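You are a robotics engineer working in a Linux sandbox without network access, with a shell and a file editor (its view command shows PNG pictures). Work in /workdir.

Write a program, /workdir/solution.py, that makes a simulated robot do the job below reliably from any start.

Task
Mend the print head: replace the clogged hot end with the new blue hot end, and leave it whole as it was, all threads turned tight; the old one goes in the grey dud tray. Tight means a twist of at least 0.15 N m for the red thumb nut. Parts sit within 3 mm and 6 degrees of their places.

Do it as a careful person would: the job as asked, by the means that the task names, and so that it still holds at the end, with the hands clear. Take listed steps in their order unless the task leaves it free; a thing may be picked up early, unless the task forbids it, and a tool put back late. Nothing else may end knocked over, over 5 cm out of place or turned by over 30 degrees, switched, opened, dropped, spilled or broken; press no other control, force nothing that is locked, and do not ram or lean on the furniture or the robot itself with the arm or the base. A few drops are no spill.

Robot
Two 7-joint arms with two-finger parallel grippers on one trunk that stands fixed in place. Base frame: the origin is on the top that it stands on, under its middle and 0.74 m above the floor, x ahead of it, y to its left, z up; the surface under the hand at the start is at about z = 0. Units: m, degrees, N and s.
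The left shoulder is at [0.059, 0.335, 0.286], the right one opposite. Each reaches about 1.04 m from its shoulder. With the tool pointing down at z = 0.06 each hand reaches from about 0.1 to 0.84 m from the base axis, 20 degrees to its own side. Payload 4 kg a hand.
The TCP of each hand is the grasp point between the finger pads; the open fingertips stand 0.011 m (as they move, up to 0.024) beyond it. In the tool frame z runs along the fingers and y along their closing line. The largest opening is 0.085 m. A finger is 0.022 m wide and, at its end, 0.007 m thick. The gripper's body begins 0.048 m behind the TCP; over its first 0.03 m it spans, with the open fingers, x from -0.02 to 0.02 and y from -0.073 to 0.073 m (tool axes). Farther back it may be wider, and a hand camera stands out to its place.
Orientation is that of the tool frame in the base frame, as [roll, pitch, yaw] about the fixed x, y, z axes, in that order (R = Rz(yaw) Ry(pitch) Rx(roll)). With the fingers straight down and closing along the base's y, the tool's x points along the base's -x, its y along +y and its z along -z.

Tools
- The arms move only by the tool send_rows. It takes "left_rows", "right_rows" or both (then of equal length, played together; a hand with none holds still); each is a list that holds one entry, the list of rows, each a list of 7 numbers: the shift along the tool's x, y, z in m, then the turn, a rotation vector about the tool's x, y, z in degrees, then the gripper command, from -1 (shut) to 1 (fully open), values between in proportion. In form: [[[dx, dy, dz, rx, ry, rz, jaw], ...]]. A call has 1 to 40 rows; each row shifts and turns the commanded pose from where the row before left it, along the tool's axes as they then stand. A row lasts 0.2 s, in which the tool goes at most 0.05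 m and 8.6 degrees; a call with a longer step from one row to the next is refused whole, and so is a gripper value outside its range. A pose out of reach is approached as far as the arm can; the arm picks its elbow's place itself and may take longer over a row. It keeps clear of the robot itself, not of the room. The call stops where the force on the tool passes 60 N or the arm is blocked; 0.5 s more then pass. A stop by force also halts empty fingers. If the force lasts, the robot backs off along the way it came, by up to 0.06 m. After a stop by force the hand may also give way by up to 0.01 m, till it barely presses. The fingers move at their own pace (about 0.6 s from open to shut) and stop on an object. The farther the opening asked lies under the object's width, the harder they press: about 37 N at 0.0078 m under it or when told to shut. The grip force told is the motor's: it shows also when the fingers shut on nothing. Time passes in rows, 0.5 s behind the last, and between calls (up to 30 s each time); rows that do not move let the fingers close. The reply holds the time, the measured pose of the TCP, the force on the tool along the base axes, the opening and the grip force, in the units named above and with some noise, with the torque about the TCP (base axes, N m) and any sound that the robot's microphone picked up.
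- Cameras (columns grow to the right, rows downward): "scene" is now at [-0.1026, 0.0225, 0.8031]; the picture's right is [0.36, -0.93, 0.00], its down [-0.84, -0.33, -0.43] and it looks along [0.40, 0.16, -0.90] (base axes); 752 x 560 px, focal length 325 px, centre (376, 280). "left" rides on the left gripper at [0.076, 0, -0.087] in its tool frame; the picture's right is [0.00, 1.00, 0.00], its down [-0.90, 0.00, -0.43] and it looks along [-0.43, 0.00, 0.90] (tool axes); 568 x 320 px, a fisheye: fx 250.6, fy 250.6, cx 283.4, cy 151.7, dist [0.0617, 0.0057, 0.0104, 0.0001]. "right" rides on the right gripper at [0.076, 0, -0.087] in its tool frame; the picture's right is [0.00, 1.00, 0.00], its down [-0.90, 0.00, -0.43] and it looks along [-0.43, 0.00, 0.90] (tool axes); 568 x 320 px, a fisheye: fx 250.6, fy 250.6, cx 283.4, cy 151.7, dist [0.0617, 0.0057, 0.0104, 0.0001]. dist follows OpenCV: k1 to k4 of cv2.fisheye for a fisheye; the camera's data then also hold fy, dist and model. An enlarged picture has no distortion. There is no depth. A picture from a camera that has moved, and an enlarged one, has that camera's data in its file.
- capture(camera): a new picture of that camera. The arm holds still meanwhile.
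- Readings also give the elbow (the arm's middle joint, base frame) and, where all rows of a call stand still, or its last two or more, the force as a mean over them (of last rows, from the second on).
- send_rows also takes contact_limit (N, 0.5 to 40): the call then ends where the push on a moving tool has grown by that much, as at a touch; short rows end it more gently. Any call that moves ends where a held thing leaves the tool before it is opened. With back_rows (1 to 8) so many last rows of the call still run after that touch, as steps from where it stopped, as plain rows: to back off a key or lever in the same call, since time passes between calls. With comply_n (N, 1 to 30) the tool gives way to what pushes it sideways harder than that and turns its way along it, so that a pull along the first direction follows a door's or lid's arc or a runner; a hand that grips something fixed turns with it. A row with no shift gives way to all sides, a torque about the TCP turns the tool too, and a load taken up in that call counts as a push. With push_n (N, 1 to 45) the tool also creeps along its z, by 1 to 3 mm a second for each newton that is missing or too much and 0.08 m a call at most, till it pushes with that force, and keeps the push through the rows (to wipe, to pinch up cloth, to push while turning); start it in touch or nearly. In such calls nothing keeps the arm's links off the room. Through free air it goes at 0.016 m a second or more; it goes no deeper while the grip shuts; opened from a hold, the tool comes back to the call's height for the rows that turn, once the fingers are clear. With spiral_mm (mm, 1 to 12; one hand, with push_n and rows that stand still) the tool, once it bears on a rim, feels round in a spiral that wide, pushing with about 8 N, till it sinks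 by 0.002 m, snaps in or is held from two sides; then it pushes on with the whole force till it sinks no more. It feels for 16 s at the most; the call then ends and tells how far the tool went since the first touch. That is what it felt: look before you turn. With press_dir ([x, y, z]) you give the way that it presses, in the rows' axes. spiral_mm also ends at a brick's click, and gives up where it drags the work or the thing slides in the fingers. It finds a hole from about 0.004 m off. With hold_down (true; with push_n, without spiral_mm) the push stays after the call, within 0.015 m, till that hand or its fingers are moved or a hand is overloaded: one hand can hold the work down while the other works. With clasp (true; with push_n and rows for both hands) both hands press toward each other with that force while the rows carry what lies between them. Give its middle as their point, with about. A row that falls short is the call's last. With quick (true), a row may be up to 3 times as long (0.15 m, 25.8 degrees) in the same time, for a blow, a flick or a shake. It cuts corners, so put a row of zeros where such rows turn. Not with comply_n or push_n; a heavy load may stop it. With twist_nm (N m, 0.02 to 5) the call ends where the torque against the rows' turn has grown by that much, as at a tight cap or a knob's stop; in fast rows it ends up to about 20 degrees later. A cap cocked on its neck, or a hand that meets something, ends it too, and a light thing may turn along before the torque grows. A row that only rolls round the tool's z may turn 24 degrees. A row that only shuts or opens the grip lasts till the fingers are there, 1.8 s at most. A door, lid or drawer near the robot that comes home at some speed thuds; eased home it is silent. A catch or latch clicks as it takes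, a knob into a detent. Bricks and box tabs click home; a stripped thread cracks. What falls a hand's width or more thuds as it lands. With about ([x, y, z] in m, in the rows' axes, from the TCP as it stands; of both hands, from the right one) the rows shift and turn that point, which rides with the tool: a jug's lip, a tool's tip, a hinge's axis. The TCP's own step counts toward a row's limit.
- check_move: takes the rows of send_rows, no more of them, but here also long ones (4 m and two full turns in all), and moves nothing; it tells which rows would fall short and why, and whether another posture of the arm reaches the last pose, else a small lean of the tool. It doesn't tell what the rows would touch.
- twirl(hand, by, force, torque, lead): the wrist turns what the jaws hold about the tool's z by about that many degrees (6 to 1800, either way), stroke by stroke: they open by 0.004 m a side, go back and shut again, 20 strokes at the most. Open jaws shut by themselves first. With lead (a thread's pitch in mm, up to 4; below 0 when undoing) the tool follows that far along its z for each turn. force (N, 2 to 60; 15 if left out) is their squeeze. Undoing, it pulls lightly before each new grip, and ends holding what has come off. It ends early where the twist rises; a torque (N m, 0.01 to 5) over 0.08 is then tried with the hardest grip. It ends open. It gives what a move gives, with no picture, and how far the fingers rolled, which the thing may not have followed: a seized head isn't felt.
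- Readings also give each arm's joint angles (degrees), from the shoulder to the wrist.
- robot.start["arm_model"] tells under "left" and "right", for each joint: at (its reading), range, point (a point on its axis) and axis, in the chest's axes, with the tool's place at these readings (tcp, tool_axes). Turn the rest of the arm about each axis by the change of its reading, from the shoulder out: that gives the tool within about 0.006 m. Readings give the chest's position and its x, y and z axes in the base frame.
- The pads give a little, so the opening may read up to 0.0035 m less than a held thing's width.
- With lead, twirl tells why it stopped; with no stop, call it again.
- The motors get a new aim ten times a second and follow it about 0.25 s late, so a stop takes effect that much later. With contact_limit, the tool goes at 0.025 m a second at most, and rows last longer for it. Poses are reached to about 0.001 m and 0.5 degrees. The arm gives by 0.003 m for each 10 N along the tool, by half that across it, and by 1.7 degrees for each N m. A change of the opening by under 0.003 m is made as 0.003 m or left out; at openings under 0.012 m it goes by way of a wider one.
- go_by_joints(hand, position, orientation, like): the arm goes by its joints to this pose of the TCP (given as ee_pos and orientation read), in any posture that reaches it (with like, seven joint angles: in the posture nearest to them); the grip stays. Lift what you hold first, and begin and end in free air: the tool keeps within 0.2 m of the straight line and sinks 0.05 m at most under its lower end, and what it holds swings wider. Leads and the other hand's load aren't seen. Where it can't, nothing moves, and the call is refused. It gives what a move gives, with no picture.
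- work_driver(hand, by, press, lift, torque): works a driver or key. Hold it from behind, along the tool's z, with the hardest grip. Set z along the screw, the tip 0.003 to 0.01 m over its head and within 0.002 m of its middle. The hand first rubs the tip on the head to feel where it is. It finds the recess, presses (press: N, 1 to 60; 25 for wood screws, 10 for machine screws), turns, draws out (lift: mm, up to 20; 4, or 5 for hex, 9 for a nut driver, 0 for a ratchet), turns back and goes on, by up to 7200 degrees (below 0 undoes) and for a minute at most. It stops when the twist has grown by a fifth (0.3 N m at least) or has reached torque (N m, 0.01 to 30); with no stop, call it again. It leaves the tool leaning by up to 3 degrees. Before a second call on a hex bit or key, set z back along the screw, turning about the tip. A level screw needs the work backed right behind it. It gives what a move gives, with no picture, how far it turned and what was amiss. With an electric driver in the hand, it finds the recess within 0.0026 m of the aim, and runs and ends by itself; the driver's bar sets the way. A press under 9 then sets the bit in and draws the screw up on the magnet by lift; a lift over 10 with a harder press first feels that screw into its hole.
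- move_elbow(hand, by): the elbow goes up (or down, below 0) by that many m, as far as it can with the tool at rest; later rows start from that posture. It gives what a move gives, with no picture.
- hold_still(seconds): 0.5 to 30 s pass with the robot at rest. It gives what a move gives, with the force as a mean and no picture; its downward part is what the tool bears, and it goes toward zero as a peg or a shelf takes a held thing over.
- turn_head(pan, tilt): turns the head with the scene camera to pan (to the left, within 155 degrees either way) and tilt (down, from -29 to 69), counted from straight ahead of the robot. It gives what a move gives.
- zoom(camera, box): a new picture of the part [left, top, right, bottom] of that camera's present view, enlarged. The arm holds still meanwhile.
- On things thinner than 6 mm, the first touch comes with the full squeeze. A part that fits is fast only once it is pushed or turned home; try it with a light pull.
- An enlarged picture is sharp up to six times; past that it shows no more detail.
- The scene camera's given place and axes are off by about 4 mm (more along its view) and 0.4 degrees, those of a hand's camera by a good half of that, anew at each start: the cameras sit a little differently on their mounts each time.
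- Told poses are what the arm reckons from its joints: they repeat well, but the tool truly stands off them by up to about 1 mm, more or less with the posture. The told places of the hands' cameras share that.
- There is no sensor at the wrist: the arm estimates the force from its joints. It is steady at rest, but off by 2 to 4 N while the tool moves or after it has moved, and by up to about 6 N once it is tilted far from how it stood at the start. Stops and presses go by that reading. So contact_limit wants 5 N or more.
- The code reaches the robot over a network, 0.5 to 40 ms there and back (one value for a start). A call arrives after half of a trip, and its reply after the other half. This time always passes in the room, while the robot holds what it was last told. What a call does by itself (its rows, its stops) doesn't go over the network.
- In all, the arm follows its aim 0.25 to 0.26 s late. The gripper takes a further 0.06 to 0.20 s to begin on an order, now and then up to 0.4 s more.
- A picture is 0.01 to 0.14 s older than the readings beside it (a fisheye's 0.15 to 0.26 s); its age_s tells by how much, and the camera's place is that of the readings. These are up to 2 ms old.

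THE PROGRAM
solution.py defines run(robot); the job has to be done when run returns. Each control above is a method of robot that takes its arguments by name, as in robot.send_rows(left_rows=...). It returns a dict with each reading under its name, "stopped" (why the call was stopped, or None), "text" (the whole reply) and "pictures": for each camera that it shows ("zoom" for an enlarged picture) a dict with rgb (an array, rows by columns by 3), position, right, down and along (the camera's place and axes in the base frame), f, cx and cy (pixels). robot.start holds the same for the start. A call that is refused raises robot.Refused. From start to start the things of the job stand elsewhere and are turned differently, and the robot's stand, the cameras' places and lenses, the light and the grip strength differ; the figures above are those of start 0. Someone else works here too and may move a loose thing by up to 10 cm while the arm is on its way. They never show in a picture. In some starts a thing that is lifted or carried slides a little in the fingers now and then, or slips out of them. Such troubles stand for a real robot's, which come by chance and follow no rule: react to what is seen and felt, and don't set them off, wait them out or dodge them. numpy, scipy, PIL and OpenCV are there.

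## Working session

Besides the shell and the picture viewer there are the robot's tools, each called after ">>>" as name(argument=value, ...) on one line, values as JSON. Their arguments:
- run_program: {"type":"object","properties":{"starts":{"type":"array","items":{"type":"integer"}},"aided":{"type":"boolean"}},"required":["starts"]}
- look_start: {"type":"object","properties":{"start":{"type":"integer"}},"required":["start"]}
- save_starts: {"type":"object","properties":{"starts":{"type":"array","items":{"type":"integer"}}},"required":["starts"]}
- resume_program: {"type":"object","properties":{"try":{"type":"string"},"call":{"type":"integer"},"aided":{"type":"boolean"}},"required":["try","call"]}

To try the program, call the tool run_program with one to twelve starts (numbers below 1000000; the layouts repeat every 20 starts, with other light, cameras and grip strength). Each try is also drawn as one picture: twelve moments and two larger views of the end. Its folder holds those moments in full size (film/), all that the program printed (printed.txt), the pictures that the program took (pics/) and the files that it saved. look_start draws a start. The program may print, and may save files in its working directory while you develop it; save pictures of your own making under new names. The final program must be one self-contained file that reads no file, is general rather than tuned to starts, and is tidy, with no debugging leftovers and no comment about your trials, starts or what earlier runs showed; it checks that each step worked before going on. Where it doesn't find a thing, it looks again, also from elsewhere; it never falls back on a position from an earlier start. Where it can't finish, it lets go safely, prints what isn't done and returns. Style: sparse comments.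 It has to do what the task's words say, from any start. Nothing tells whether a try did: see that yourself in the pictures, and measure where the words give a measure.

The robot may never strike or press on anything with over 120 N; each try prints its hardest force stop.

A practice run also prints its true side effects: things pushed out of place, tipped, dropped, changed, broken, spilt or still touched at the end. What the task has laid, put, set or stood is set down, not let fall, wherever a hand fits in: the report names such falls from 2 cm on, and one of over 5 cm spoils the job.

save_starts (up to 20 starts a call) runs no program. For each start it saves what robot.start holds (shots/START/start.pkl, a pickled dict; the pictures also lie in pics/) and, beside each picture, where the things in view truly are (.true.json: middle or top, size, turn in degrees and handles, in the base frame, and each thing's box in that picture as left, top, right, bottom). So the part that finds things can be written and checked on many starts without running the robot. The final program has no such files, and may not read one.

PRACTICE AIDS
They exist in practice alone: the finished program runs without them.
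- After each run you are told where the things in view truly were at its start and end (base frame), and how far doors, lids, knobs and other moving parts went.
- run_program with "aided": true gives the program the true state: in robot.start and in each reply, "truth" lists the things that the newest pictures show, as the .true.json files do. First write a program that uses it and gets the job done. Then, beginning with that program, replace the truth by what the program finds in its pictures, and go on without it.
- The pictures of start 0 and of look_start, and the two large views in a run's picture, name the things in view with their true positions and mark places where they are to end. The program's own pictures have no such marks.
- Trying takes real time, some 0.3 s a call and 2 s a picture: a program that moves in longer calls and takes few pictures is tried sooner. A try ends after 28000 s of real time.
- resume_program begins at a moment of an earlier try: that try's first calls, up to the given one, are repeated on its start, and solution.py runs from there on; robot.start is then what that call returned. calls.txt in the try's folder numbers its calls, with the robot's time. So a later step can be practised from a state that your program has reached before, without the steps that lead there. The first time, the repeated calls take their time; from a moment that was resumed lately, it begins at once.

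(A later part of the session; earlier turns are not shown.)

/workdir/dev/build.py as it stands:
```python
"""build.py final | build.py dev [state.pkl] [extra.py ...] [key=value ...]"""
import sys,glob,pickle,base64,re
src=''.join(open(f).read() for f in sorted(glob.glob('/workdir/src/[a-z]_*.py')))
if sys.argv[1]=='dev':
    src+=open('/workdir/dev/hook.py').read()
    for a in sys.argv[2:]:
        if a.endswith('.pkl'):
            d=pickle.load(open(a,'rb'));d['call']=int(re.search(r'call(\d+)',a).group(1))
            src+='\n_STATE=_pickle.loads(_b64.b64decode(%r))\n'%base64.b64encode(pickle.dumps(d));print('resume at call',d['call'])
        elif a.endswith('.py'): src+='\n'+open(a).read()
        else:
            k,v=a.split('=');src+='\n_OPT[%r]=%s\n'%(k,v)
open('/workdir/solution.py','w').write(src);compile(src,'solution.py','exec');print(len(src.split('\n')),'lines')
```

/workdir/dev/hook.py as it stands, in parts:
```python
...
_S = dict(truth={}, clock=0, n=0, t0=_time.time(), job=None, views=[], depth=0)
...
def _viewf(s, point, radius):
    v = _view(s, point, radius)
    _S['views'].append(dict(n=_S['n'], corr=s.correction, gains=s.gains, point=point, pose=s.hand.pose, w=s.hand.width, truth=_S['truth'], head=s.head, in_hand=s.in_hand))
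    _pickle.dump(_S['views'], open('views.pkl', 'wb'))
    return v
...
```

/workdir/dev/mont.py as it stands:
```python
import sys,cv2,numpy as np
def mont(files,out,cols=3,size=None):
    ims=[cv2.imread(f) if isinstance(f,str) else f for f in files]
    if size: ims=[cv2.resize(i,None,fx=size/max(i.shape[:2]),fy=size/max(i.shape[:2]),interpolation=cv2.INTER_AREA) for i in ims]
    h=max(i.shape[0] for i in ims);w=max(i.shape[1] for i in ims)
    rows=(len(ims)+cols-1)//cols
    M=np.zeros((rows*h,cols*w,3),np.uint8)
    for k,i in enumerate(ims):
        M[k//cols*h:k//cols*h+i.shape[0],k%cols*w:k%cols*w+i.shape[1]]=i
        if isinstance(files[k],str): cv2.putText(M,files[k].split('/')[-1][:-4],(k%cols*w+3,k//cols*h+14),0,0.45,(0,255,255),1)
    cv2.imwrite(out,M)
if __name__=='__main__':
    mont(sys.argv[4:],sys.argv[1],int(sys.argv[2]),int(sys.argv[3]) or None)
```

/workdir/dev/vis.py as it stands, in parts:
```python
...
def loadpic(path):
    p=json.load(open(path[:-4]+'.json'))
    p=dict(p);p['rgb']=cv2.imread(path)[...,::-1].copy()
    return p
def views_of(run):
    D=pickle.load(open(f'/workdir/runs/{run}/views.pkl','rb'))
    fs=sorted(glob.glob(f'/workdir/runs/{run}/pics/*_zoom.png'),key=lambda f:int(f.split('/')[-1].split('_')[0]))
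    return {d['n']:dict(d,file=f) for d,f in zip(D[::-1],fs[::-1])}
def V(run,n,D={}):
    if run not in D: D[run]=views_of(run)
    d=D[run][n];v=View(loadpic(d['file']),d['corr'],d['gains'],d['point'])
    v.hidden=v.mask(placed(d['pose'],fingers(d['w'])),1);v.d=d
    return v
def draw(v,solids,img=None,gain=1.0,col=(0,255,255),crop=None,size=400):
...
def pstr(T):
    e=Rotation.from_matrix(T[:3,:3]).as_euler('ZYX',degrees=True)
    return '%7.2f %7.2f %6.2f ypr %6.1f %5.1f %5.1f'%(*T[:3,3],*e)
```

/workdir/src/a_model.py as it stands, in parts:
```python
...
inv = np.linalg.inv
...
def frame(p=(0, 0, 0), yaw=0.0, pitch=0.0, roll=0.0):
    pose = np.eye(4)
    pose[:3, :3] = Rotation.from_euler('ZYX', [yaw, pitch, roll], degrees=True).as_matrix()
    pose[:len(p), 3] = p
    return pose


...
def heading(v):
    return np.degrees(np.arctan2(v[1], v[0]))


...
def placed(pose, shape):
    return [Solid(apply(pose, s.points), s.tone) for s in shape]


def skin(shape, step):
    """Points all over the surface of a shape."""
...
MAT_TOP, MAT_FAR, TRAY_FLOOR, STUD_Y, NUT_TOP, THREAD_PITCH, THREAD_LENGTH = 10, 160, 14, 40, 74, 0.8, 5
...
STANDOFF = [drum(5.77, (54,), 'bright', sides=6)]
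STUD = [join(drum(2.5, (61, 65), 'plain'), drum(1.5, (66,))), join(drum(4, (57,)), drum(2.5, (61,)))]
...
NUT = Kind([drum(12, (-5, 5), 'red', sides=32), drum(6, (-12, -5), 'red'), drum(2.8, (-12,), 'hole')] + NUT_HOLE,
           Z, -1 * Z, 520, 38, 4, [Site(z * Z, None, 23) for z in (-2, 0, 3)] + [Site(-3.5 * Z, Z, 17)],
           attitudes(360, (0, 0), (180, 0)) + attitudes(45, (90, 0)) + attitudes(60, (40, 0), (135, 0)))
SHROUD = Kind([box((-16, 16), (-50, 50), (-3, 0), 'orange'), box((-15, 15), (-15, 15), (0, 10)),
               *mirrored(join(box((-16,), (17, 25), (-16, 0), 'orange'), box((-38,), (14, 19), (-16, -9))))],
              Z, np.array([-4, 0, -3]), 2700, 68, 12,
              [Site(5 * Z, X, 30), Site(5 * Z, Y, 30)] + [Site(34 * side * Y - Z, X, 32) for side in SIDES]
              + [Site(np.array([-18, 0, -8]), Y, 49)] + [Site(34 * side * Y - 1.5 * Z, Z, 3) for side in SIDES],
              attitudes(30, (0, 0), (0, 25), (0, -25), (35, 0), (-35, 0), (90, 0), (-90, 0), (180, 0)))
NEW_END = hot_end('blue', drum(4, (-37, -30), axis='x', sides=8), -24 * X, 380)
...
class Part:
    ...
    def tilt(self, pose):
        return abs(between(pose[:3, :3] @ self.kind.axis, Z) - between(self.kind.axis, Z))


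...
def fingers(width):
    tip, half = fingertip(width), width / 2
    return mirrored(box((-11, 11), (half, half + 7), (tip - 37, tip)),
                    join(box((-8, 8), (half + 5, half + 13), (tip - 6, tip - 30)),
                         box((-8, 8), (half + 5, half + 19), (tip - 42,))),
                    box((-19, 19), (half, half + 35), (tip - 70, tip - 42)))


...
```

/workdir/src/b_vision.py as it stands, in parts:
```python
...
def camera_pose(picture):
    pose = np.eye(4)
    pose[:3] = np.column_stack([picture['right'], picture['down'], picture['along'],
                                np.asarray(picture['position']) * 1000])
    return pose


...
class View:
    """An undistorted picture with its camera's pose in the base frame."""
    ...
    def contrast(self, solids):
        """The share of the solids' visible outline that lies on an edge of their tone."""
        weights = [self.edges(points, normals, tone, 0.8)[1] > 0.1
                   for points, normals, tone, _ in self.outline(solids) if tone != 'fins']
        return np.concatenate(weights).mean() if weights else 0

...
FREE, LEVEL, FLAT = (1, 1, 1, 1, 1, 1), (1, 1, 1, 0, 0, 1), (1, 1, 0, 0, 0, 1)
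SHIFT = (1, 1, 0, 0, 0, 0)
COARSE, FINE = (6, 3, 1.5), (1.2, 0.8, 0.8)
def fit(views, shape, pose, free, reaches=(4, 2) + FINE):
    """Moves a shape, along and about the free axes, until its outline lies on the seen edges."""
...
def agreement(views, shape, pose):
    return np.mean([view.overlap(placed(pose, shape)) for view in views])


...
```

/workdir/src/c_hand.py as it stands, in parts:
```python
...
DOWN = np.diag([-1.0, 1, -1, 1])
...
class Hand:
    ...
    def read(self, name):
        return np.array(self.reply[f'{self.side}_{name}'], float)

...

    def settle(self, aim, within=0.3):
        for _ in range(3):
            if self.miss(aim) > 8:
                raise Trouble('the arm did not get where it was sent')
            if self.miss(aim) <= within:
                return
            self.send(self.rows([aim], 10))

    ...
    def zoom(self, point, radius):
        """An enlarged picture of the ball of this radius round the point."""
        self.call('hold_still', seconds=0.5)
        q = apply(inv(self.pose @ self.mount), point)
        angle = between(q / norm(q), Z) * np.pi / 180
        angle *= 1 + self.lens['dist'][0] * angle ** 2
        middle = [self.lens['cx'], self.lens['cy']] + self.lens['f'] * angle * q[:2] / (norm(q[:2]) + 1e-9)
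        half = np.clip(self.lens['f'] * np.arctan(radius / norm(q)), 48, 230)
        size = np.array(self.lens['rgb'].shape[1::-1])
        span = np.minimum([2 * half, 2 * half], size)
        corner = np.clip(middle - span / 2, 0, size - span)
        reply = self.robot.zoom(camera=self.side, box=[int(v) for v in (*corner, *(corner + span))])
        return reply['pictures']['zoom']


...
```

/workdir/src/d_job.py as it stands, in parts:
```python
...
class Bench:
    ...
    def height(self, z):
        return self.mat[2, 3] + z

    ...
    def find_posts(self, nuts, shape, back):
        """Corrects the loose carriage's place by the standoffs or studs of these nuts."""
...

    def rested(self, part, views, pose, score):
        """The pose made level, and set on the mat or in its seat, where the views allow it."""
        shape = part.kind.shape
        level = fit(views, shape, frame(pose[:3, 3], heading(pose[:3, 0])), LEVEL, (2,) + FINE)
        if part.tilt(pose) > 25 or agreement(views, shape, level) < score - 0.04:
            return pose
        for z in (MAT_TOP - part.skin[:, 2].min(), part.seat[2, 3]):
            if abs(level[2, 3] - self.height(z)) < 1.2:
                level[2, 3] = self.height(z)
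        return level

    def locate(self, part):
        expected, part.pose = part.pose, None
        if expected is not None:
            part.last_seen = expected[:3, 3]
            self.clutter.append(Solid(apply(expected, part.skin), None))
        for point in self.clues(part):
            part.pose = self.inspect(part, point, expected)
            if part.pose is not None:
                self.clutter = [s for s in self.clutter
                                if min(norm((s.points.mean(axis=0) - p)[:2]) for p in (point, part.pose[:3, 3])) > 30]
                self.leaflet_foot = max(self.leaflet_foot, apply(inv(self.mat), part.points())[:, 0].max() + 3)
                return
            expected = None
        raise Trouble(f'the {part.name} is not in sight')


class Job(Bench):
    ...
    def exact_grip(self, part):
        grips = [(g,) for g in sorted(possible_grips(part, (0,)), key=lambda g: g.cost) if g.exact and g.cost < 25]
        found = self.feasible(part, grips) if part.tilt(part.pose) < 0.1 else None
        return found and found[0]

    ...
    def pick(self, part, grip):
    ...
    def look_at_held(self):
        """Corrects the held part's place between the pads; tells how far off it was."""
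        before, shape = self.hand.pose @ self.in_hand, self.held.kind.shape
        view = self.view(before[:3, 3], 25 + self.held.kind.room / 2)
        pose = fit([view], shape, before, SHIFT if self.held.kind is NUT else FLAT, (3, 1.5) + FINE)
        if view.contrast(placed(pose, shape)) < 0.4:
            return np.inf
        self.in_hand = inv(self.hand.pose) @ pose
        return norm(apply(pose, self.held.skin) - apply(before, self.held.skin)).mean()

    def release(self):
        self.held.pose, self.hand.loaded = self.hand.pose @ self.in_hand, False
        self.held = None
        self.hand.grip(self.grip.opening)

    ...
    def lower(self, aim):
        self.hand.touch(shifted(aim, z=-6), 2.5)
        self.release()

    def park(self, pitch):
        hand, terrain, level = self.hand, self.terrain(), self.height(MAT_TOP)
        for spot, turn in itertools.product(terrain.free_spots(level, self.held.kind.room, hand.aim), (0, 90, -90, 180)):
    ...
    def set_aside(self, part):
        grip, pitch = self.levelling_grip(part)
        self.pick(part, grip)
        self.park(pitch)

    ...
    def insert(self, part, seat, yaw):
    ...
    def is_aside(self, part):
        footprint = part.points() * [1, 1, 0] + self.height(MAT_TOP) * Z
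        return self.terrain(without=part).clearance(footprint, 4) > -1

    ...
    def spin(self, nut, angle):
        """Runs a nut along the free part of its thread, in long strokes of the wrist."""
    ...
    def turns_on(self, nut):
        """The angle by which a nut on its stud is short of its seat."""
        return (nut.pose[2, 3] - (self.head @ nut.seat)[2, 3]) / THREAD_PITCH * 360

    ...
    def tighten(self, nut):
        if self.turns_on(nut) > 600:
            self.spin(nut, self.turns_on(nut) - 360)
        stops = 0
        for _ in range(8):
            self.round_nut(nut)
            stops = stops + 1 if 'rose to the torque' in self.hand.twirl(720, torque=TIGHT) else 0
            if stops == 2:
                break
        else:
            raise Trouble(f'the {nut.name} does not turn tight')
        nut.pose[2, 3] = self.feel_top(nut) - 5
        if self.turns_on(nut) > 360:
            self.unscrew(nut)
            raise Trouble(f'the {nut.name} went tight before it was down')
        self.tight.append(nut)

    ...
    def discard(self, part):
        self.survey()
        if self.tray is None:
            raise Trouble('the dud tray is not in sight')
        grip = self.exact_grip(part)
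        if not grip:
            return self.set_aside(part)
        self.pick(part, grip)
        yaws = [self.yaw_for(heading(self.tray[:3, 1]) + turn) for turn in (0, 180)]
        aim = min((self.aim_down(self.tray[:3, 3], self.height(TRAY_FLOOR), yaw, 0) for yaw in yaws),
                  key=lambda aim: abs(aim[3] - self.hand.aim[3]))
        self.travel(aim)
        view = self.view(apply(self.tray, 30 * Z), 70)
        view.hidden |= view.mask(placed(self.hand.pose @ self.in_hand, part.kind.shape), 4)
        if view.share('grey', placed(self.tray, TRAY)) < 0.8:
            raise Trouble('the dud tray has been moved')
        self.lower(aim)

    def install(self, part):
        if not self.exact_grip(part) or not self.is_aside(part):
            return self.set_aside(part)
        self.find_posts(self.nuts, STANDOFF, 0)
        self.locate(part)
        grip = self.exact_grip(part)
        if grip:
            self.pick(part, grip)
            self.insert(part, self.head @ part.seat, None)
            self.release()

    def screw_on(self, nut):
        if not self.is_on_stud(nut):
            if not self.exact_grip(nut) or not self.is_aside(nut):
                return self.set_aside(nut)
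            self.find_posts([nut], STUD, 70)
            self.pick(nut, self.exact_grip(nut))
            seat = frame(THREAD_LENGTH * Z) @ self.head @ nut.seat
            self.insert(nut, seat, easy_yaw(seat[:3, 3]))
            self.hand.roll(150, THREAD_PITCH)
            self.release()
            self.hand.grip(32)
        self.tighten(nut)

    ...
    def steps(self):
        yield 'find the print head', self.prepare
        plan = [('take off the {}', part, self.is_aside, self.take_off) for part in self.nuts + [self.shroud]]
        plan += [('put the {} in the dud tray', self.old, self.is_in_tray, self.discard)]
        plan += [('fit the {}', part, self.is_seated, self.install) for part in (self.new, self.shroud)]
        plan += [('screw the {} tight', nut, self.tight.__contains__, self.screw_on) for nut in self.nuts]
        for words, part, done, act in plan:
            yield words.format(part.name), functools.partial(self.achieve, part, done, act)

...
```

```bash
cd /workdir; awk '/step 5/,/step 7/' runs/017_start7/log.txt | cut -c1-175
```

```text
 234   465  #### step 5 real 1001
 238   470    =survey tray 388.5 154.8 0.3 ypr 0.1 0.0 0.0 clutter [] 
 244   478    =inspect [ 502.9 -209.2   25.3] ['60:0.82', 'z11.1 p0 r0'] 
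 244   478   =locate new hot end 504.5 -188.1 11.2 ypr 95.5 0.0 0.0 err [ 0.9 -2.6  0.2] Tyaw 18.0 Ttilt 90 
 244   478  set_aside new hot end
 245   478   pick new hot end grip[ 504.  -192.1   26.1    5.5  -15. ] o82 c14.8
 254   489    =pick w 66.4 
 261   506    =lower [-0.3 -0.4 -2.4 -0.   0.2] at [ 439.7 -253.7   37.6 -264.7    0. ] 
 270   524    =inspect [ 435.4 -257.2   20.8] ['1:0.89', 'z21.3 p1 r0'] 
 270   524   =locate new hot end 437.1 -258.8 21.3 ypr -175.6 0.0 0.0 err [ 1.6 -0.4  0.3] Tyaw 95.0 Ttilt 90 
 273   531   post [331.29  18.92  54.31] c0.97
 276   534   post [331.49 -61.26  54.31] c0.67
 276   534   =find_posts rel 0.4 -0.1 0.0 ypr 0.2 0.0 0.0 
 282   541    =inspect [ 437.1 -258.8   21.3] ['1:0.89', 'z21.4 p1 r0'] 
 282   541   =locate new hot end 437.2 -258.9 21.3 ypr -175.6 0.0 0.0 err [ 1.7 -0.6  0.3] Tyaw 95.0 Ttilt 90 
 282   541  pick new hot end grip[ 457.1 -257.4   43.1 -175.6    0. ] o38 c-10.5
 292   555   !! pick the fingers missed the new hot end
 305   574    =inspect [ 437.2 -258.9   21.3] ['1:0.00', 'z-30.5 p14 r9', '61:0.96', 'z21.3 p0 r-0', '1:0.00', 'z-25.4 p29 r15', '61:0.92', 'z21.4 p-0 r-0'] 
 305   574   =locate new hot end 344.5 -271.6 21.3 ypr -174.1 0.0 0.0 err [ 2.  -0.1  0.3] Tyaw -169.0 Ttilt 90 
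 308   581   post [331.23  18.62  54.31] c1.00
 311   584   post [331.16 -61.44  54.31] c0.84
 311   584   =find_posts rel 0.2 -0.3 0.0 ypr -0.0 0.0 0.0 
 317   591    =inspect [ 344.5 -271.6   21.3] ['1:0.88', 'z21.2 p1 r-0'] 
 317   591   =locate new hot end 344.5 -271.8 21.3 ypr -174.1 0.0 0.0 err [ 2.  -0.4  0.3] Tyaw -169.0 Ttilt 90 
 317   591  pick new hot end grip[ 364.4 -269.8   43.1 -174.1    0. ] o38 c-10.5
 325   604   =pick w 22.0 
 325   604  insert new hot end 331.2 -21.4 41.3 ypr -0.1 0.0 0.0 None
 327   605    =look_at_held 0.41 inhand 19.4 0.7 -22.4 ypr -0.5 -0.1 0.1 err [ 2.2 -0.7  0.3] Tyaw -174.0 Ttilt 90 c1.00 
 331   613    =look_at_held 2.55 inhand 21.3 -0.2 -22.7 ypr -0.3 -0.1 0.0 err [ 0.  -0.8 -0.3] Tyaw 90.0 Ttilt 90 c1.00 
 331   613   !! insert the new hot end has slid in the fingers
 336   621   =lower [-0.3 -0.1 -0.2  0.  -0.1] at [ 248.2 -119.9   44.     0.5    0. ] 
 343   628    =inspect [ 269.3 -120.    21.3] ['1:0.91', 'z22.3 p-2 r-1'] 
 343   628   =locate new hot end 269.0 -120.6 21.3 ypr -0.1 0.0 0.0 err [-0.5 -0.6  0.3] Tyaw -90.0 Ttilt 90 
 346   633   post [331.51  18.82  54.31] c0.76
 349   636   post [331.13 -61.35  54.31] c0.66
 349   636   =find_posts rel 0.3 -0.2 0.0 ypr -0.2 0.0 0.0 
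 355   642    =inspect [ 269.  -120.6   21.3] ['1:0.91', 'z22.3 p-2 r-1'] 
 355   642   =locate new hot end 269.1 -120.7 21.3 ypr -0.2 0.0 0.0 err [-0.4 -0.6  0.3] Tyaw -90.0 Ttilt 90 
 355   642  pick new hot end grip[ 249.1 -120.6   43.1   -0.2    0. ] o38 c-9.9
 363   650   =pick w 22.0 
 363   650  insert new hot end 331.3 -21.3 41.3 ypr -0.3 0.0 0.0 None
 365   651    =look_at_held 0.53 inhand 20.6 -0.6 -22.4 ypr -0.2 0.1 -0.1 err [-0.3 -1.1  0.3] Tyaw -31.0 Ttilt 90 c1.00 
 369   656    =look_at_held 0.10 inhand 20.5 -0.4 -22.9 ypr -0.4 0.2 -0.1 err [-0.4 -1.   0.1] Tyaw -80.0 Ttilt 90 c1.00 
 378   666   =insert dz -0.43 
 386   674    =inspect [331.5 -21.5  40.9] ['1:0.84', 'z41.4 p-2 r-2'] 
 386   674   =locate new hot end 331.6 -21.7 41.3 ypr 0.4 0.0 0.0 err [ 0.1 -0.7  0.3] Tyaw -90.0 Ttilt 90 
 386   674  #### step 6 real 1424
 392   680    =inspect [ 421.3 -150.    26.3] ['1:0.89', 'z25.8 p-0 r-1'] 
 392   680   =locate fan shroud 421.2 -149.9 26.3 ypr -0.2 0.0 0.0 err [ 1.2 -0.8  0.3] Tyaw 0.0 Ttilt 0 
 395   686   post [331.45  18.75  54.31] c1.00
 398   688   post [331.13 -61.39  54.31] c0.73
 398   688   =find_posts rel 0.3 -0.2 0.0 ypr -0.2 0.0 0.0 
 404   694    =inspect [ 421.2 -149.9   26.3] ['1:0.89', 'z25.6 p-1 r-1'] 
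 404   694   =locate fan shroud 421.3 -149.9 26.3 ypr -0.2 0.0 0.0 err [ 1.3 -0.9  0.3] Tyaw 0.0 Ttilt 0 
 404   694  pick fan shroud grip[ 421.3 -149.9   51.6  -90.2    0. ] o46 c-10.2
 410   703   =pick w 30.0 
 410   703  insert fan shroud 331.3 -21.3 57.3 ypr -0.2 0.0 0.0 None
 412   704    =look_at_held 0.81 inhand 0.1 1.0 -25.1 ypr 90.0 -0.0 0.5 err [ 1.1 -0.8  0.3] Tyaw 0.0 Ttilt 0 c0.71 
 416   709    =look_at_held 1.05 inhand -1.0 1.1 -25.3 ypr 90.4 0.0 0.4 err [ 1.5 -0.1  4.4] Tyaw 0.0 Ttilt 1 c0.75 
 416   709   !! insert the fan shroud has slid in the fingers
 421   718   =lower [-0.   0.2  3.5  0.1 -0.2] at [ 419.9 -151.    51.8  -90.4    0. ] 
 428   726    =inspect [ 421.1 -149.9   30.1] ['1:0.89', 'z26.0 p-0 r-0'] 
 428   726   =locate fan shroud 420.9 -151.3 26.3 ypr -0.3 0.0 0.0 err [ 0.9 -1.2  0.3] Tyaw 0.0 Ttilt 0 
 431   731   post [331.51  18.56  54.31] c1.00
 434   733   post [331.11 -61.25  54.31] c0.78
 434   733   =find_posts rel 0.3 -0.2 0.0 ypr -0.2 0.0 0.0 
 440   739    =inspect [ 420.9 -151.3   26.3] ['1:0.89', 'z26.0 p-0 r-1'] 
 440   739   =locate fan shroud 420.9 -151.1 26.3 ypr -0.2 0.0 0.0 err [ 0.9 -1.   0.3] Tyaw 0.0 Ttilt 0 
 440   739  pick fan shroud grip[ 420.9 -151.1   51.6  -90.2    0. ] o46 c-10.2
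 449   750   =pick w 30.0 
 449   750  insert fan shroud 331.3 -21.3 57.3 ypr -0.3 0.0 0.0 None
 451   751    =look_at_held 0.46 inhand 0.5 1.0 -25.9 ypr 89.8 -0.1 0.2 err [ 1.4 -1.2  0.3] Tyaw 0.0 Ttilt 0 c0.72 
 455   756    =look_at_held 0.92 inhand -0.2 0.8 -25.9 ypr 89.8 -0.1 0.1 err [ 0.8 -0.9 -0. ] Tyaw 0.0 Ttilt 0 c0.71 
 455   756   !! insert the fan shroud has slid in the fingers
 460   765   =lower [ 0.3 -0.1 -0.1  0.   0. ] at [ 420.1 -150.2   52.3  -90.2    0. ] 
 467   774    =inspect [ 421.3 -150.    26.4] ['1:0.89', 'z26.0 p-1 r-1'] 
 467   774   =locate fan shroud 421.5 -150.7 26.3 ypr -0.3 0.0 0.0 err [ 0.5 -0.6  0.3] Tyaw 0.0 Ttilt 0 
 470   779   post [331.36  18.7   54.31] c1.00
 473   782   post [331.25 -61.49  54.31] c0.68
 473   782   =find_posts rel 0.3 -0.3 0.0 ypr -0.0 0.0 0.0 
 479   788    =inspect [ 421.5 -150.7   26.3] ['1:0.89', 'z26.1 p-0 r-0'] 
 479   788   =locate fan shroud 421.3 -150.5 26.3 ypr -0.3 0.0 0.0 err [ 0.3 -0.4  0.3] Tyaw 0.0 Ttilt 0 
 479   788  pick fan shroud grip[ 421.3 -150.5   51.6  -90.3    0. ] o46 c-10.2
 488   799   =pick w 30.0 
 488   799  insert fan shroud 331.3 -21.4 57.3 ypr -0.1 0.0 0.0 None
 490   800    =look_at_held 1.12 inhand -0.2 1.0 -25.2 ypr 90.0 0.2 0.1 err [ 1.4 -0.3  0.3] Tyaw 0.0 Ttilt 0 c0.73 
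 494   805    =look_at_held 0.66 inhand 0.4 0.8 -25.5 ypr 90.0 0.2 0.0 err [ 1.3 -0.8  0.3] Tyaw 0.0 Ttilt 0 c0.70 
 503   816   =insert dz -0.10 
 511   825    =inspect [331.1 -20.9  57.2] ['1:0.90', 'z57.0 p-1 r-0'] 
 511   825   =locate fan shroud 331.2 -20.7 57.3 ypr -0.0 0.0 0.0 err [ 1.2 -0.7  0.3] Tyaw 0.0 Ttilt 0 
 511   825  #### step 7 real 1703
```

```bash
cd /workdir; cat > /tmp/t.py <<'EOF'
exec(open('/workdir/dev/vis.py').read())
ims=[]
run='017_start0'
D=views_of(run)
for n in (8,11,15,22,287,291,326,330,373,377,415,419,504,508):
    v=V(run,n);p=v.d['pose']
    print(n,'hand',pstr(p@DOWN),'| mount',pstr(inv(p)@v.told))
for n,kind in ((287,NEW_END),(291,NEW_END),(415,NUT),(419,NUT),(373,SHROUD),(377,SHROUD)):
    v=V(run,n);p=v.d['pose']
    P=fit([v],kind.shape,p@v.d['in_hand'],FLAT)
    ims.append(draw(v,placed(P,kind.shape)+placed(p,fingers(v.d['w'])[::3]),gain=1.8))
mont(ims,'v/a.png',3,500)
EOF
python /tmp/t.py; python -c "
import json;d=json.load(open('/workdir/runs/017_start0/pics/000_right.json'));print(d)"
```

```text
8 hand  373.50   29.20 188.60 ypr    0.0   0.0  -0.0 | mount   74.90   -0.90 -86.20 ypr   90.0   0.0 -25.5
11 hand  282.90   28.90 153.30 ypr -179.9  -0.1  -0.1 | mount   76.15    0.88 -86.73 ypr   90.0   0.0 -25.5
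15 hand  327.70  -16.70 151.90 ypr  -90.0  -0.2   0.2 | mount   74.60    0.70 -86.46 ypr   90.0  -0.0 -25.5
22 hand  331.00  -10.80 111.10 ypr  -90.0   0.1   0.0 | mount   74.65    0.70 -86.37 ypr   90.0   0.0 -25.5
287 hand  444.80  -54.80  42.90 ypr -111.6   0.2  -0.2 | mount   74.76    0.87 -86.64 ypr   90.0  -0.0 -25.5
291 hand  311.20   27.70 109.30 ypr    0.3  -0.2  -0.2 | mount   75.10   -0.91 -86.36 ypr   90.0  -0.0 -25.4
326 hand  378.00  -86.60  43.60 ypr   -0.4   0.2   0.3 | mount   75.09   -1.07 -86.05 ypr   90.0   0.0 -25.5
330 hand  310.00   28.70 109.40 ypr    0.1   0.1   0.3 | mount   75.05   -1.22 -86.48 ypr   90.0  -0.0 -25.5
373 hand  291.60 -141.20  52.40 ypr  -88.9  -0.2   0.1 | mount   74.41    0.58 -86.16 ypr   90.0  -0.1 -25.5
377 hand  330.90   27.80 108.70 ypr  -90.5   0.4   0.1 | mount   74.51    0.41 -86.38 ypr   89.9  -0.0 -25.5
415 hand  304.50  129.10  41.80 ypr -120.0  -0.1  -0.4 | mount   74.88    1.35 -86.34 ypr   90.0   0.0 -25.5
419 hand  329.10   69.40 110.40 ypr -121.9  -0.2  -0.1 | mount   74.83    1.14 -86.16 ypr   90.0  -0.0 -25.5
504 hand  331.90  -76.60  42.20 ypr -135.2   0.1   0.1 | mount   75.39    1.44 -86.47 ypr   90.0   0.0 -25.4
508 hand  329.20  -10.10 112.10 ypr -127.9  -0.1   0.0 | mount   75.19    1.55 -86.33 ypr   90.0  -0.0 -25.4
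{'position': [0.36, -0.1492, 0.3932], 'right': [0.0005, 1.0, -0.0001], 'down': [0.9027, -0.0003, 0.4304], 'along': [0.4304, -0.0003, -0.9027], 'f': 250.6, 'cx': 283.4, 'cy': 151.7, 'fy': 250.6, 'dist': [0.0617, 0.0057, 0.0104, 0.0001], 'model': 'fisheye', 'age_s': 0.164}
```

View /workdir/v/a.png

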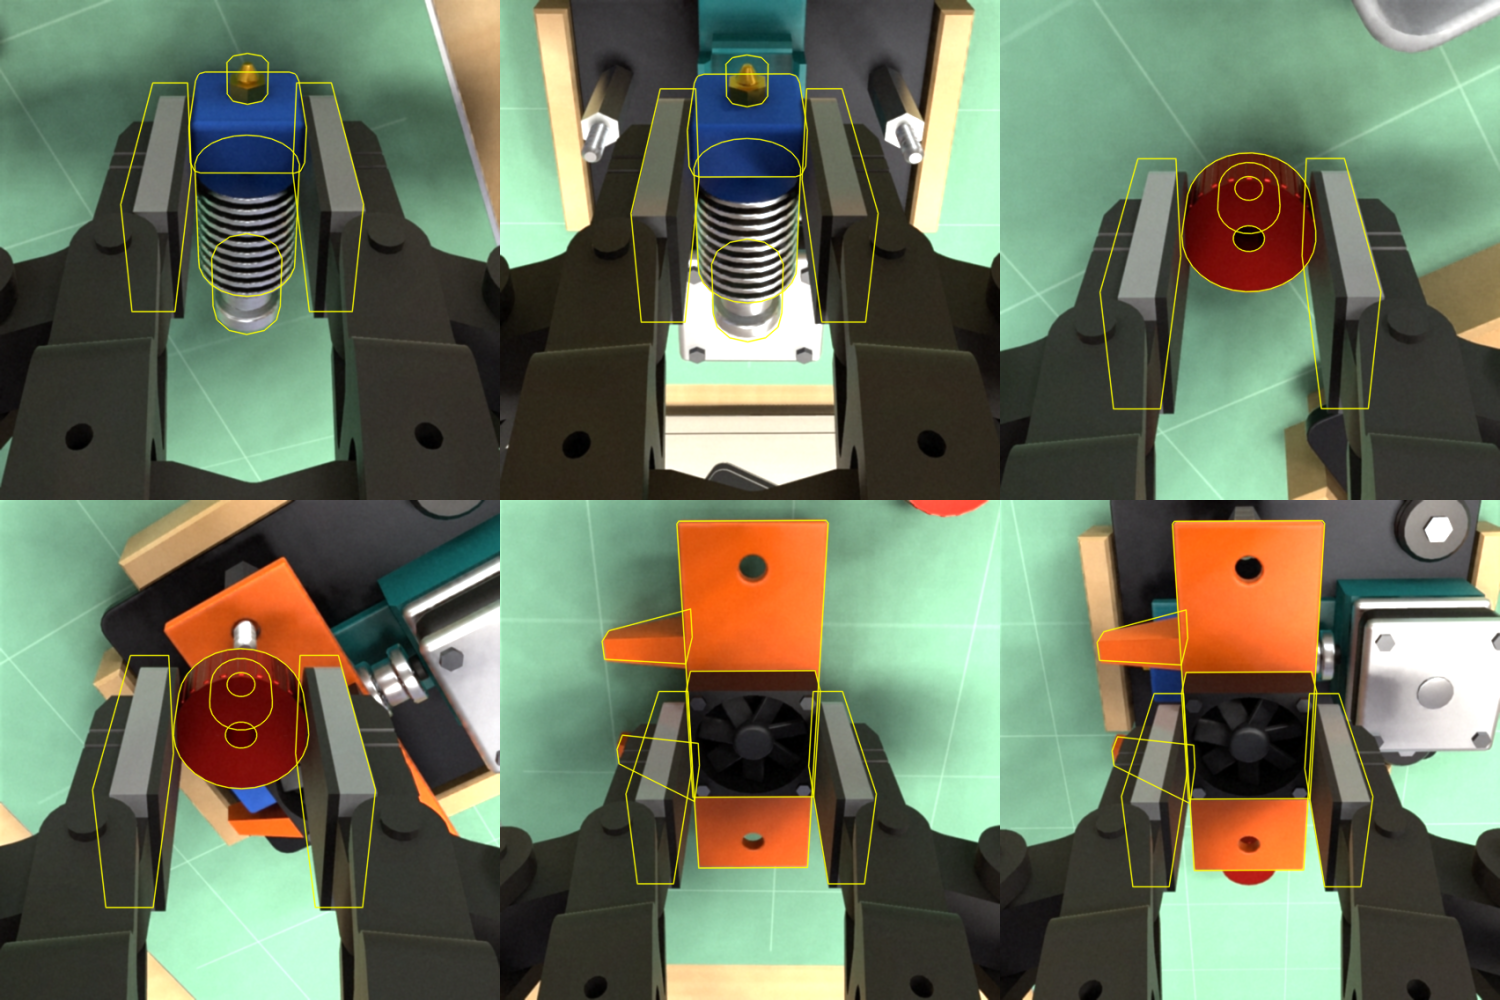

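```bash
cd /workdir; cat > /tmp/t.py <<'EOF'
exec(open('/workdir/dev/vis.py').read())
for run in ('017_start0','017_start3','017_start7','017_start10'):
    D=views_of(run);A=[];b=[]
    for n,d in D.items():
        C=camera_pose(json.load(open(d['file'][:-4]+'.json')))
        A.append(np.hstack([C[:3,:3],np.eye(3)]));b.append(C[:3,3]-d['pose'][:3,3])
    A=np.vstack(A);b=np.concatenate(b);x=np.linalg.lstsq(A[:,:5],b,rcond=None)[0];r=(A[:,:5]@x-b).reshape(-1,3)
    print(run,x,r.std(0),abs(r).max(0))
EOF
python /tmp/t.py; grep -n -B6 -A14 "slipped" runs/017_start10/log.txt | cut -c1-190 | head -50; grep -h "twirl\|spin\|feel_top\|=insert" runs/017_start{3,7,10}/log.txt | cut -c1-150; grep -h "look_at_held" runs/017_start10/log.txt | cut -c1-150
```

```text
017_start0 [   0.04  -31.11 -110.53    0.62   -1.13] [0.15 0.16 0.17] [0.34 0.4  0.4 ]
017_start3 [  -0.06  -32.21 -110.67    1.24   -0.33] [0.14 0.15 0.17] [0.34 0.43 0.47]
017_start7 [   0.    -31.04 -110.74    0.81   -0.45] [0.14 0.16 0.17] [0.3 0.4 0.5]
017_start10 [   0.08  -31.14 -110.65   -0.75   -0.74] [0.14 0.16 0.17] [0.35 0.42 0.41]
51- 239   474   =locate new hot end 401.5 -140.9 21.7 ypr -171.2 0.0 0.0 err [-0.  -0.2  0.7] Tyaw -171.0 Ttilt 0 
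52- 239   474  pick new hot end grip[ 421.3 -137.8   43.5 -171.2    0. ] o38 c-10.4
53- 248   488   =pick w 21.9 
54- 248   488  insert new hot end 329.0 -21.2 41.7 ypr 0.1 0.0 0.0 None
55- 250   489    =look_at_held 0.11 inhand 20.8 0.1 -22.0 ypr -0.2 -0.3 -0.1 err [-0.1 -0.2  0.7] Tyaw -171.0 Ttilt 0 c1.00 
56- 252   491   >> send_rows [0.4069, -0.1226, 0.0754] 0.0 [1.2, 1.8, 0.2] stopped in row 4 (right hand): the held thing left the tool; the commanded pose is now the measured one
57: 252   491   !! insert it slipped out of the fingers
58- 260   502    =inspect [ 389.2 -133.3   28.3] ['60:0.86', 'z21.4 p0 r90'] 
59- 260   502   =locate new hot end 396.9 -136.7 21.7 ypr -162.7 0.0 0.0 err [ 0.2 -0.4  0.7] Tyaw -163.0 Ttilt 0 
60- 264   508   post [329.06  19.1   54.71] c0.81
61- 267   511   post [328.22 -59.77  54.71] c0.14
62- 270   518   post [328.69 -61.5   54.71] c1.00
63- 270   518   =find_posts rel -0.4 -0.5 0.0 ypr -0.1 0.0 0.0 
64- 277   529    =inspect [ 396.9 -136.7   21.7] ['1:0.84', 'z21.4 p0 r-0'] 
65- 277   529   =locate new hot end 397.2 -136.6 21.7 ypr -162.8 0.0 0.0 err [ 0.5 -0.3  0.7] Tyaw -163.0 Ttilt 0 
66- 277   529  pick new hot end grip[ 416.3 -130.7   43.5 -162.8    0. ] o38 c-10.4
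67- 286   542   =pick w 21.9 
68- 286   542  insert new hot end 328.9 -21.2 41.7 ypr -0.3 0.0 0.0 None
69- 288   543    =look_at_held 0.49 inhand 20.4 0.7 -21.0 ypr 1.4 -0.0 0.1 err [ 0.2 -0.5  0.7] Tyaw -162.0 Ttilt 1 c1.00 
70- 292   551    =look_at_held 1.93 inhand 18.8 -0.3 -21.0 ypr 1.0 -0.0 0.1 err [-1.4 -0.5 -0. ] Tyaw -1.0 Ttilt 1 c1.00 
71- 292   551   !! insert the new hot end has slid in the fingers
  18    34   =feel_top 74.91 
  32    49   spin left nut -2230.00
  72   166   >> twirl [0.3304, 0.0212, 0.0981] 0.0239 [1.5, -2.3, -0.5] fingers rolled: -190.0 | strokes: 2 | stopped: it has come off its thread and 
  96   209   spin right nut -2230.00
 140   330   >> twirl [0.3318, -0.0612, 0.1003] 0.0239 [-0.3, -1.6, 0.0] fingers rolled: -200.0 | strokes: 2 | stopped: it has come off its thread and
 302   557   =insert dz -0.33 
 346   609   =insert dz -0.00 
 388   655   =insert dz -0.49 
 391   660   spin left nut 1486.43
 417   781   >> twirl [0.3312, 0.0197, 0.092] 0.0344 [1.0, -2.0, -0.3] fingers rolled: 572.0 | strokes: 6 | stopped: rose to the torque asked for
 419   794   >> twirl [0.3295, 0.0196, 0.0933] 0.0344 [0.7, -1.0, -0.4] fingers rolled: 2.0 | strokes: 2 | stopped: rose to the torque asked for
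 423   802    =feel_top 75.01 
 461   844   =insert dz -0.80 
 464   849   spin right nut 1530.13
 498   976   >> twirl [0.3292, -0.0597, 0.0934] 0.0363 [1.0, -1.1, 0.6] fingers rolled: 533.0 | strokes: 6 | stopped: rose to the torque asked for
 500   989   >> twirl [0.3274, -0.0591, 0.0932] 0.0344 [1.0, -2.1, 0.8] fingers rolled: 2.0 | strokes: 2 | stopped: rose to the torque asked for
 504   998    =feel_top 74.81 
  18    34   =feel_top 74.31 
  32    48   spin left nut -2230.00
  78   168   >> twirl [0.3306, 0.0187, 0.0978] 0.024 [-0.4, 0.0, -1.1] fingers rolled: -190.0 | strokes: 2 | stopped: it has come off its thread and i
 102   210   spin right nut -2230.00
 148   331   >> twirl [0.3299, -0.0602, 0.0979] 0.024 [-0.5, -0.6, -1.5] fingers rolled: -190.0 | strokes: 2 | stopped: it has come off its thread and
 378   666   =insert dz -0.43 
 503   816   =insert dz -0.10 
 545   860   =insert dz -0.10 
 548   865   spin left nut 1757.29
 589   982   >> twirl [0.3299, 0.0188, 0.0927] 0.0352 [0.6, -0.5, -2.0] fingers rolled: 290.0 | strokes: 4 | stopped: rose to the torque asked for
 591   995   >> twirl [0.3297, 0.0205, 0.0928] 0.0344 [-1.1, 1.1, -0.6] fingers rolled: 2.0 | strokes: 2 | stopped: rose to the torque asked for
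 596  1007    =feel_top 74.31 
 637  1051   =insert dz -1.00 
 640  1057   spin right nut 1349.85
 677  1184   >> twirl [0.3299, -0.0602, 0.0922] 0.0344 [0.2, -0.3, -1.9] fingers rolled: 684.0 | strokes: 6 | stopped: rose to the torque asked for
 681  1198   >> twirl [0.3298, -0.06, 0.0928] 0.0344 [-0.1, 0.3, -1.3] fingers rolled: 2.0 | strokes: 2 | stopped: rose to the torque asked for
 686  1211    =feel_top 74.41 
  18    33   =feel_top 74.71 
  32    48   spin left nut -2230.00
  64   155   >> twirl [0.3298, 0.0194, 0.0988] 0.024 [-0.5, 1.6, -2.7] fingers rolled: -180.0 | strokes: 2 | stopped: it has come off its thread and i
  88   199   spin right nut -2230.00
 131   316   >> twirl [0.3296, -0.0608, 0.0984] 0.024 [1.0, 1.8, -0.5] fingers rolled: -200.0 | strokes: 2 | stopped: it has come off its thread and i
 341   615   =insert dz -0.20 
 391   672   =insert dz -0.70 
 464   754   =insert dz -0.50 
 467   759   spin left nut 1979.81
 509   874   >> twirl [0.33, 0.019, 0.0935] 0.034 [0.9, 1.0, -0.4] fingers rolled: 127.0 | strokes: 3 | stopped: rose to the torque asked for
 511   887   >> twirl [0.3301, 0.0195, 0.0928] 0.034 [2.1, 2.2, 0.3] fingers rolled: 2.0 | strokes: 2 | stopped: rose to the torque asked for
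 516   899    =feel_top 74.61 
 552   941   =insert dz -1.20 
 555   945   spin right nut 1349.87
 590  1071   >> twirl [0.3302, -0.0601, 0.0915] 0.0343 [-0.1, 2.4, -0.8] fingers rolled: 684.0 | strokes: 6 | stopped: rose to the torque asked for
 592  1084   >> twirl [0.3304, -0.059, 0.0935] 0.034 [0.3, 2.5, -0.2] fingers rolled: 2.0 | strokes: 2 | stopped: rose to the torque asked for
 597  1096    =feel_top 74.71 
 250   489    =look_at_held 0.11 inhand 20.8 0.1 -22.0 ypr -0.2 -0.3 -0.1 err [-0.1 -0.2  0.7] Tyaw -171.0 Ttilt 0 c1.00 
 288   543    =look_at_held 0.49 inhand 20.4 0.7 -21.0 ypr 1.4 -0.0 0.1 err [ 0.2 -0.5  0.7] Tyaw -162.0 Ttilt 1 c1.00 
 292   551    =look_at_held 1.93 inhand 18.8 -0.3 -21.0 ypr 1.0 -0.0 0.1 err [-1.4 -0.5 -0. ] Tyaw -1.0 Ttilt 1 c1.00 
 328   600    =look_at_held 0.90 inhand 19.8 -0.8 -21.7 ypr -0.1 -0.1 -0.1 err [-2.1 -0.4  0.7] Tyaw -1.0 Ttilt 0 c1.00 
 332   605    =look_at_held 0.48 inhand 19.8 -0.5 -21.9 ypr 0.3 -0.1 -0.2 err [-1.7 -0.8  0.5] Tyaw 1.0 Ttilt 0 c1.00 
 378   656    =look_at_held 0.45 inhand -0.6 -0.8 -25.0 ypr 89.8 0.1 0.2 err [-1.  -0.5  0.7] Tyaw 0.0 Ttilt 0 c0.76 
 382   662    =look_at_held 0.47 inhand -0.1 -0.7 -25.5 ypr 89.8 0.1 0.2 err [-0.8 -0.5 -0.4] Tyaw 0.0 Ttilt 0 c0.70 
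 420   704    =look_at_held 0.34 inhand 0.7 -0.1 -18.6 ypr 111.3 0.2 0.2 err [-0.6 -1.   0.2] Tyaw -141.0 Ttilt 0 c1.00 
 424   708    =look_at_held 1.02 inhand 0.1 -0.4 -18.3 ypr 111.2 0.2 0.3 err [-0.2 -0.5  0.7] Tyaw -146.0 Ttilt 0 c0.98 
 451   740    =look_at_held 0.48 inhand 0.0 -0.3 -17.8 ypr 90.5 0.0 0.0 err [-1.  -1.   0.2] Tyaw -144.0 Ttilt 1 c1.00 
 455   744    =look_at_held 0.28 inhand -0.3 -0.2 -17.4 ypr 90.4 -0.0 0.1 err [-0.6 -0.5  0.3] Tyaw -150.0 Ttilt 1 c0.98 
 544   931    =look_at_held 0.58 inhand -0.4 0.0 -18.1 ypr 137.5 0.4 -0.1 err [-1.1 -0.5  0.2] Tyaw -92.0 Ttilt 0 c1.00 
 548   935    =look_at_held 0.89 inhand 0.2 -0.1 -18.3 ypr 137.5 0.3 -0.1 err [-1.2 -0.9 -0.5] Tyaw -90.0 Ttilt 0 c1.00 
```

```bash
cd /workdir; python - <<'EOF'
d=open('src/d_job.py').read()
old=d[d.index("    def rested"):d.index("    def locate")]
d=d.replace(old,'''    def rested(self, part, views, pose, score):
        """The pose made level, and set on the mat or in its seat, where the views allow it."""
        shape = part.kind.shape
        if part.tilt(pose) < 25:
            level = fit(views, shape, frame(pose[:3, 3], heading(pose[:3, 0])), LEVEL, (2,) + FINE)
            drop = min((self.height(z) - level[2, 3] for z in (MAT_TOP - part.skin[:, 2].min(), part.seat[2, 3])), key=abs)
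            for guess in (fit(views, shape, frame(drop * Z) @ level, FLAT, FINE), level):
                if agreement(views, shape, guess) > score - 0.35 * (1 - score):
                    return guess
        return pose

''')
old=d[d.index("        before, shape = self.hand.pose @ self.in_hand"):d.index("        if view.contrast(placed(pose, shape)) < 0.4")]
d=d.replace(old,'''        kind = self.held.kind
        view = self.view((self.hand.pose @ self.in_hand)[:3, 3], 25 + kind.room / 2)
        before, shape = self.hand.pose @ self.in_hand, kind.shape
        free = SHIFT if kind is NUT else LEVEL if kind is SHROUD else FLAT
        pose = fit([view], shape, before, free, (3, 1.5) + FINE)
''')
d=d.replace('''        if not self.exact_grip(part) or not self.is_aside(part):
            return self.set_aside(part)
        self.find_posts(self.nuts, STANDOFF, 0)
        self.locate(part)
        grip = self.exact_grip(part)
        if grip:
            self.pick(part, grip)
            self.insert(part, self.head @ part.seat, None)
            self.release()
''','''        grip = self.exact_grip(part)
        if not grip or not self.is_aside(part):
            return self.set_aside(part)
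        self.find_posts(self.nuts, STANDOFF, 0)
        self.pick(part, grip)
        self.insert(part, self.head @ part.seat, None)
        self.release()
''')
d=d.replace('''            if not self.exact_grip(nut) or not self.is_aside(nut):
                return self.set_aside(nut)
            self.find_posts([nut], STUD, 70)
            self.pick(nut, self.exact_grip(nut))
''','''            grip = self.exact_grip(nut)
            if not grip or not self.is_aside(nut):
                return self.set_aside(nut)
            self.find_posts([nut], STUD, 70)
            self.pick(nut, grip)
''')
d=d.replace('''            self.release()
            self.hand.grip(32)
''','''            self.release()
            self.hand.grip(32)
            nut.pose = frame(-150 / 360 * THREAD_PITCH * Z) @ seat
''')
d=d.replace("self.spin(nut, self.turns_on(nut) - 360)","self.spin(nut, self.turns_on(nut) - 300)")
d=d.replace("""        for words, part, done, act in plan:""","""        plan += [('leave the {} in the dud tray', self.old, self.is_in_tray, self.discard)]
        for words, part, done, act in plan:""")
open('src/d_job.py','w').write(d)
c=open('src/c_hand.py').read()
c=c.replace('''        return reply['pictures']['zoom']
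''','''        picture = reply['pictures']['zoom']
        # The camera's place is tied to the TCP's reading, since that is what moves are judged by.
        position = self.pose[:3, 3] - camera_pose(picture)[:3, :3] @ inv(self.mount)[:3, 3]
        return dict(picture, position=position / 1000)
''').replace("def settle(self, aim, within=0.3)","def settle(self, aim, within=0.4)")
open('src/c_hand.py','w').write(c)
h=open('dev/hook.py').read()
h=h.replace("dict(n=_S['n'],","dict(n=_S['n'], told=v.told,")
open('dev/hook.py','w').write(h)
s=open('dev/vis.py').read()
s=s.replace("v=View(loadpic(d['file']),","p=loadpic(d['file'])\n    if 'told' in d: p['position']=d['told'][:3,3]/1000\n    v=View(p,")
open('dev/vis.py','w').write(s)
EOF
grep -h -B1 "=locate clogged" runs/017*/log.txt | cut -c1-170; python dev/build.py dev
```

```text
 209   413    =inspect [330.4  29.   41.9] ['1:0.77', 'z42.5 p-1 r-5', '61:0.80', 'z37.7 p9 r-2'] 
 209   413   =locate clogged hot end 331.8 28.3 41.9 ypr -0.7 0.0 0.0 err [-0.2 -0.7  0.9] Tyaw 0.0 Ttilt 0 
--
 235   449    =inspect [386.7 200.6  26.2] ['1:0.72', 'z29.2 p-11 r-13', '61:0.72', 'z28.5 p-9 r-16'] 
 235   449   =locate clogged hot end 387.7 199.5 24.0 ypr -90.0 0.0 0.0 err [ 0.7 -1.5 -1. ] Tyaw -89.0 Ttilt 0 
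--
 183   403    =inspect [329.3 -20.7  41.7] ['1:0.79', 'z34.2 p14 r-5'] 
 183   403   =locate clogged hot end 328.5 -21.4 41.7 ypr -1.0 0.0 0.0 err [-1.5 -0.4  0.7] Tyaw 0.0 Ttilt 0 
--
 217   448    =inspect [385.4 151.2  25.6] ['1:0.70', 'z30.1 p-13 r-13', '61:0.69', 'z30.6 p-14 r-14', '1:0.76', 'z24.5 p1 r-7', '61:0.76', 'z24.4 p2 r38'] 
 217   448   =locate clogged hot end 384.2 148.0 24.5 ypr -92.2 0.0 0.0 err [-0.7 -1.  -0.5] Tyaw -91.0 Ttilt 0 
--
 191   416    =inspect [331.5 -20.6  41.9] ['1:0.74', 'z41.0 p3 r-6', '61:0.74', 'z41.0 p3 r-6'] 
 191   416   =locate clogged hot end 332.8 -20.6 41.9 ypr -0.1 0.0 0.0 err [0.8 0.4 0.9] Tyaw 0.0 Ttilt 0 
--
 219   451    =inspect [357.2 108.8  25.6] ['1:0.75', 'z24.9 p4 r-6', '61:0.77', 'z24.7 p7 r-2'] 
 219   451   =locate clogged hot end 358.5 109.4 26.5 ypr -32.6 0.0 0.0 err [1.2 0.1 1.5] Tyaw -31.0 Ttilt 0 
--
 208   428    =inspect [331.  -21.1  41.3] ['1:0.67', 'z41.3 p1 r-6', '61:0.68', 'z42.4 p-1 r-8', '1:0.65', 'z44.2 p-7 r-9', '61:0.66', 'z38.5 p6 r37'] 
 208   428   =locate clogged hot end 332.9 -21.1 41.3 ypr 1.0 0.0 0.0 err [ 0.9 -0.2  0.3] Tyaw 0.0 Ttilt 0 
--
 234   465    =inspect [388.1 149.2  25. ] ['1:0.70', 'z28.8 p-11 r-15', '61:0.70', 'z29.0 p-12 r-11'] 
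 234   465   =locate clogged hot end 389.5 149.3 22.8 ypr -90.9 0.0 0.0 err [ 1.6 -0.7 -2.2] Tyaw -90.0 Ttilt 0 
1327 lines
```

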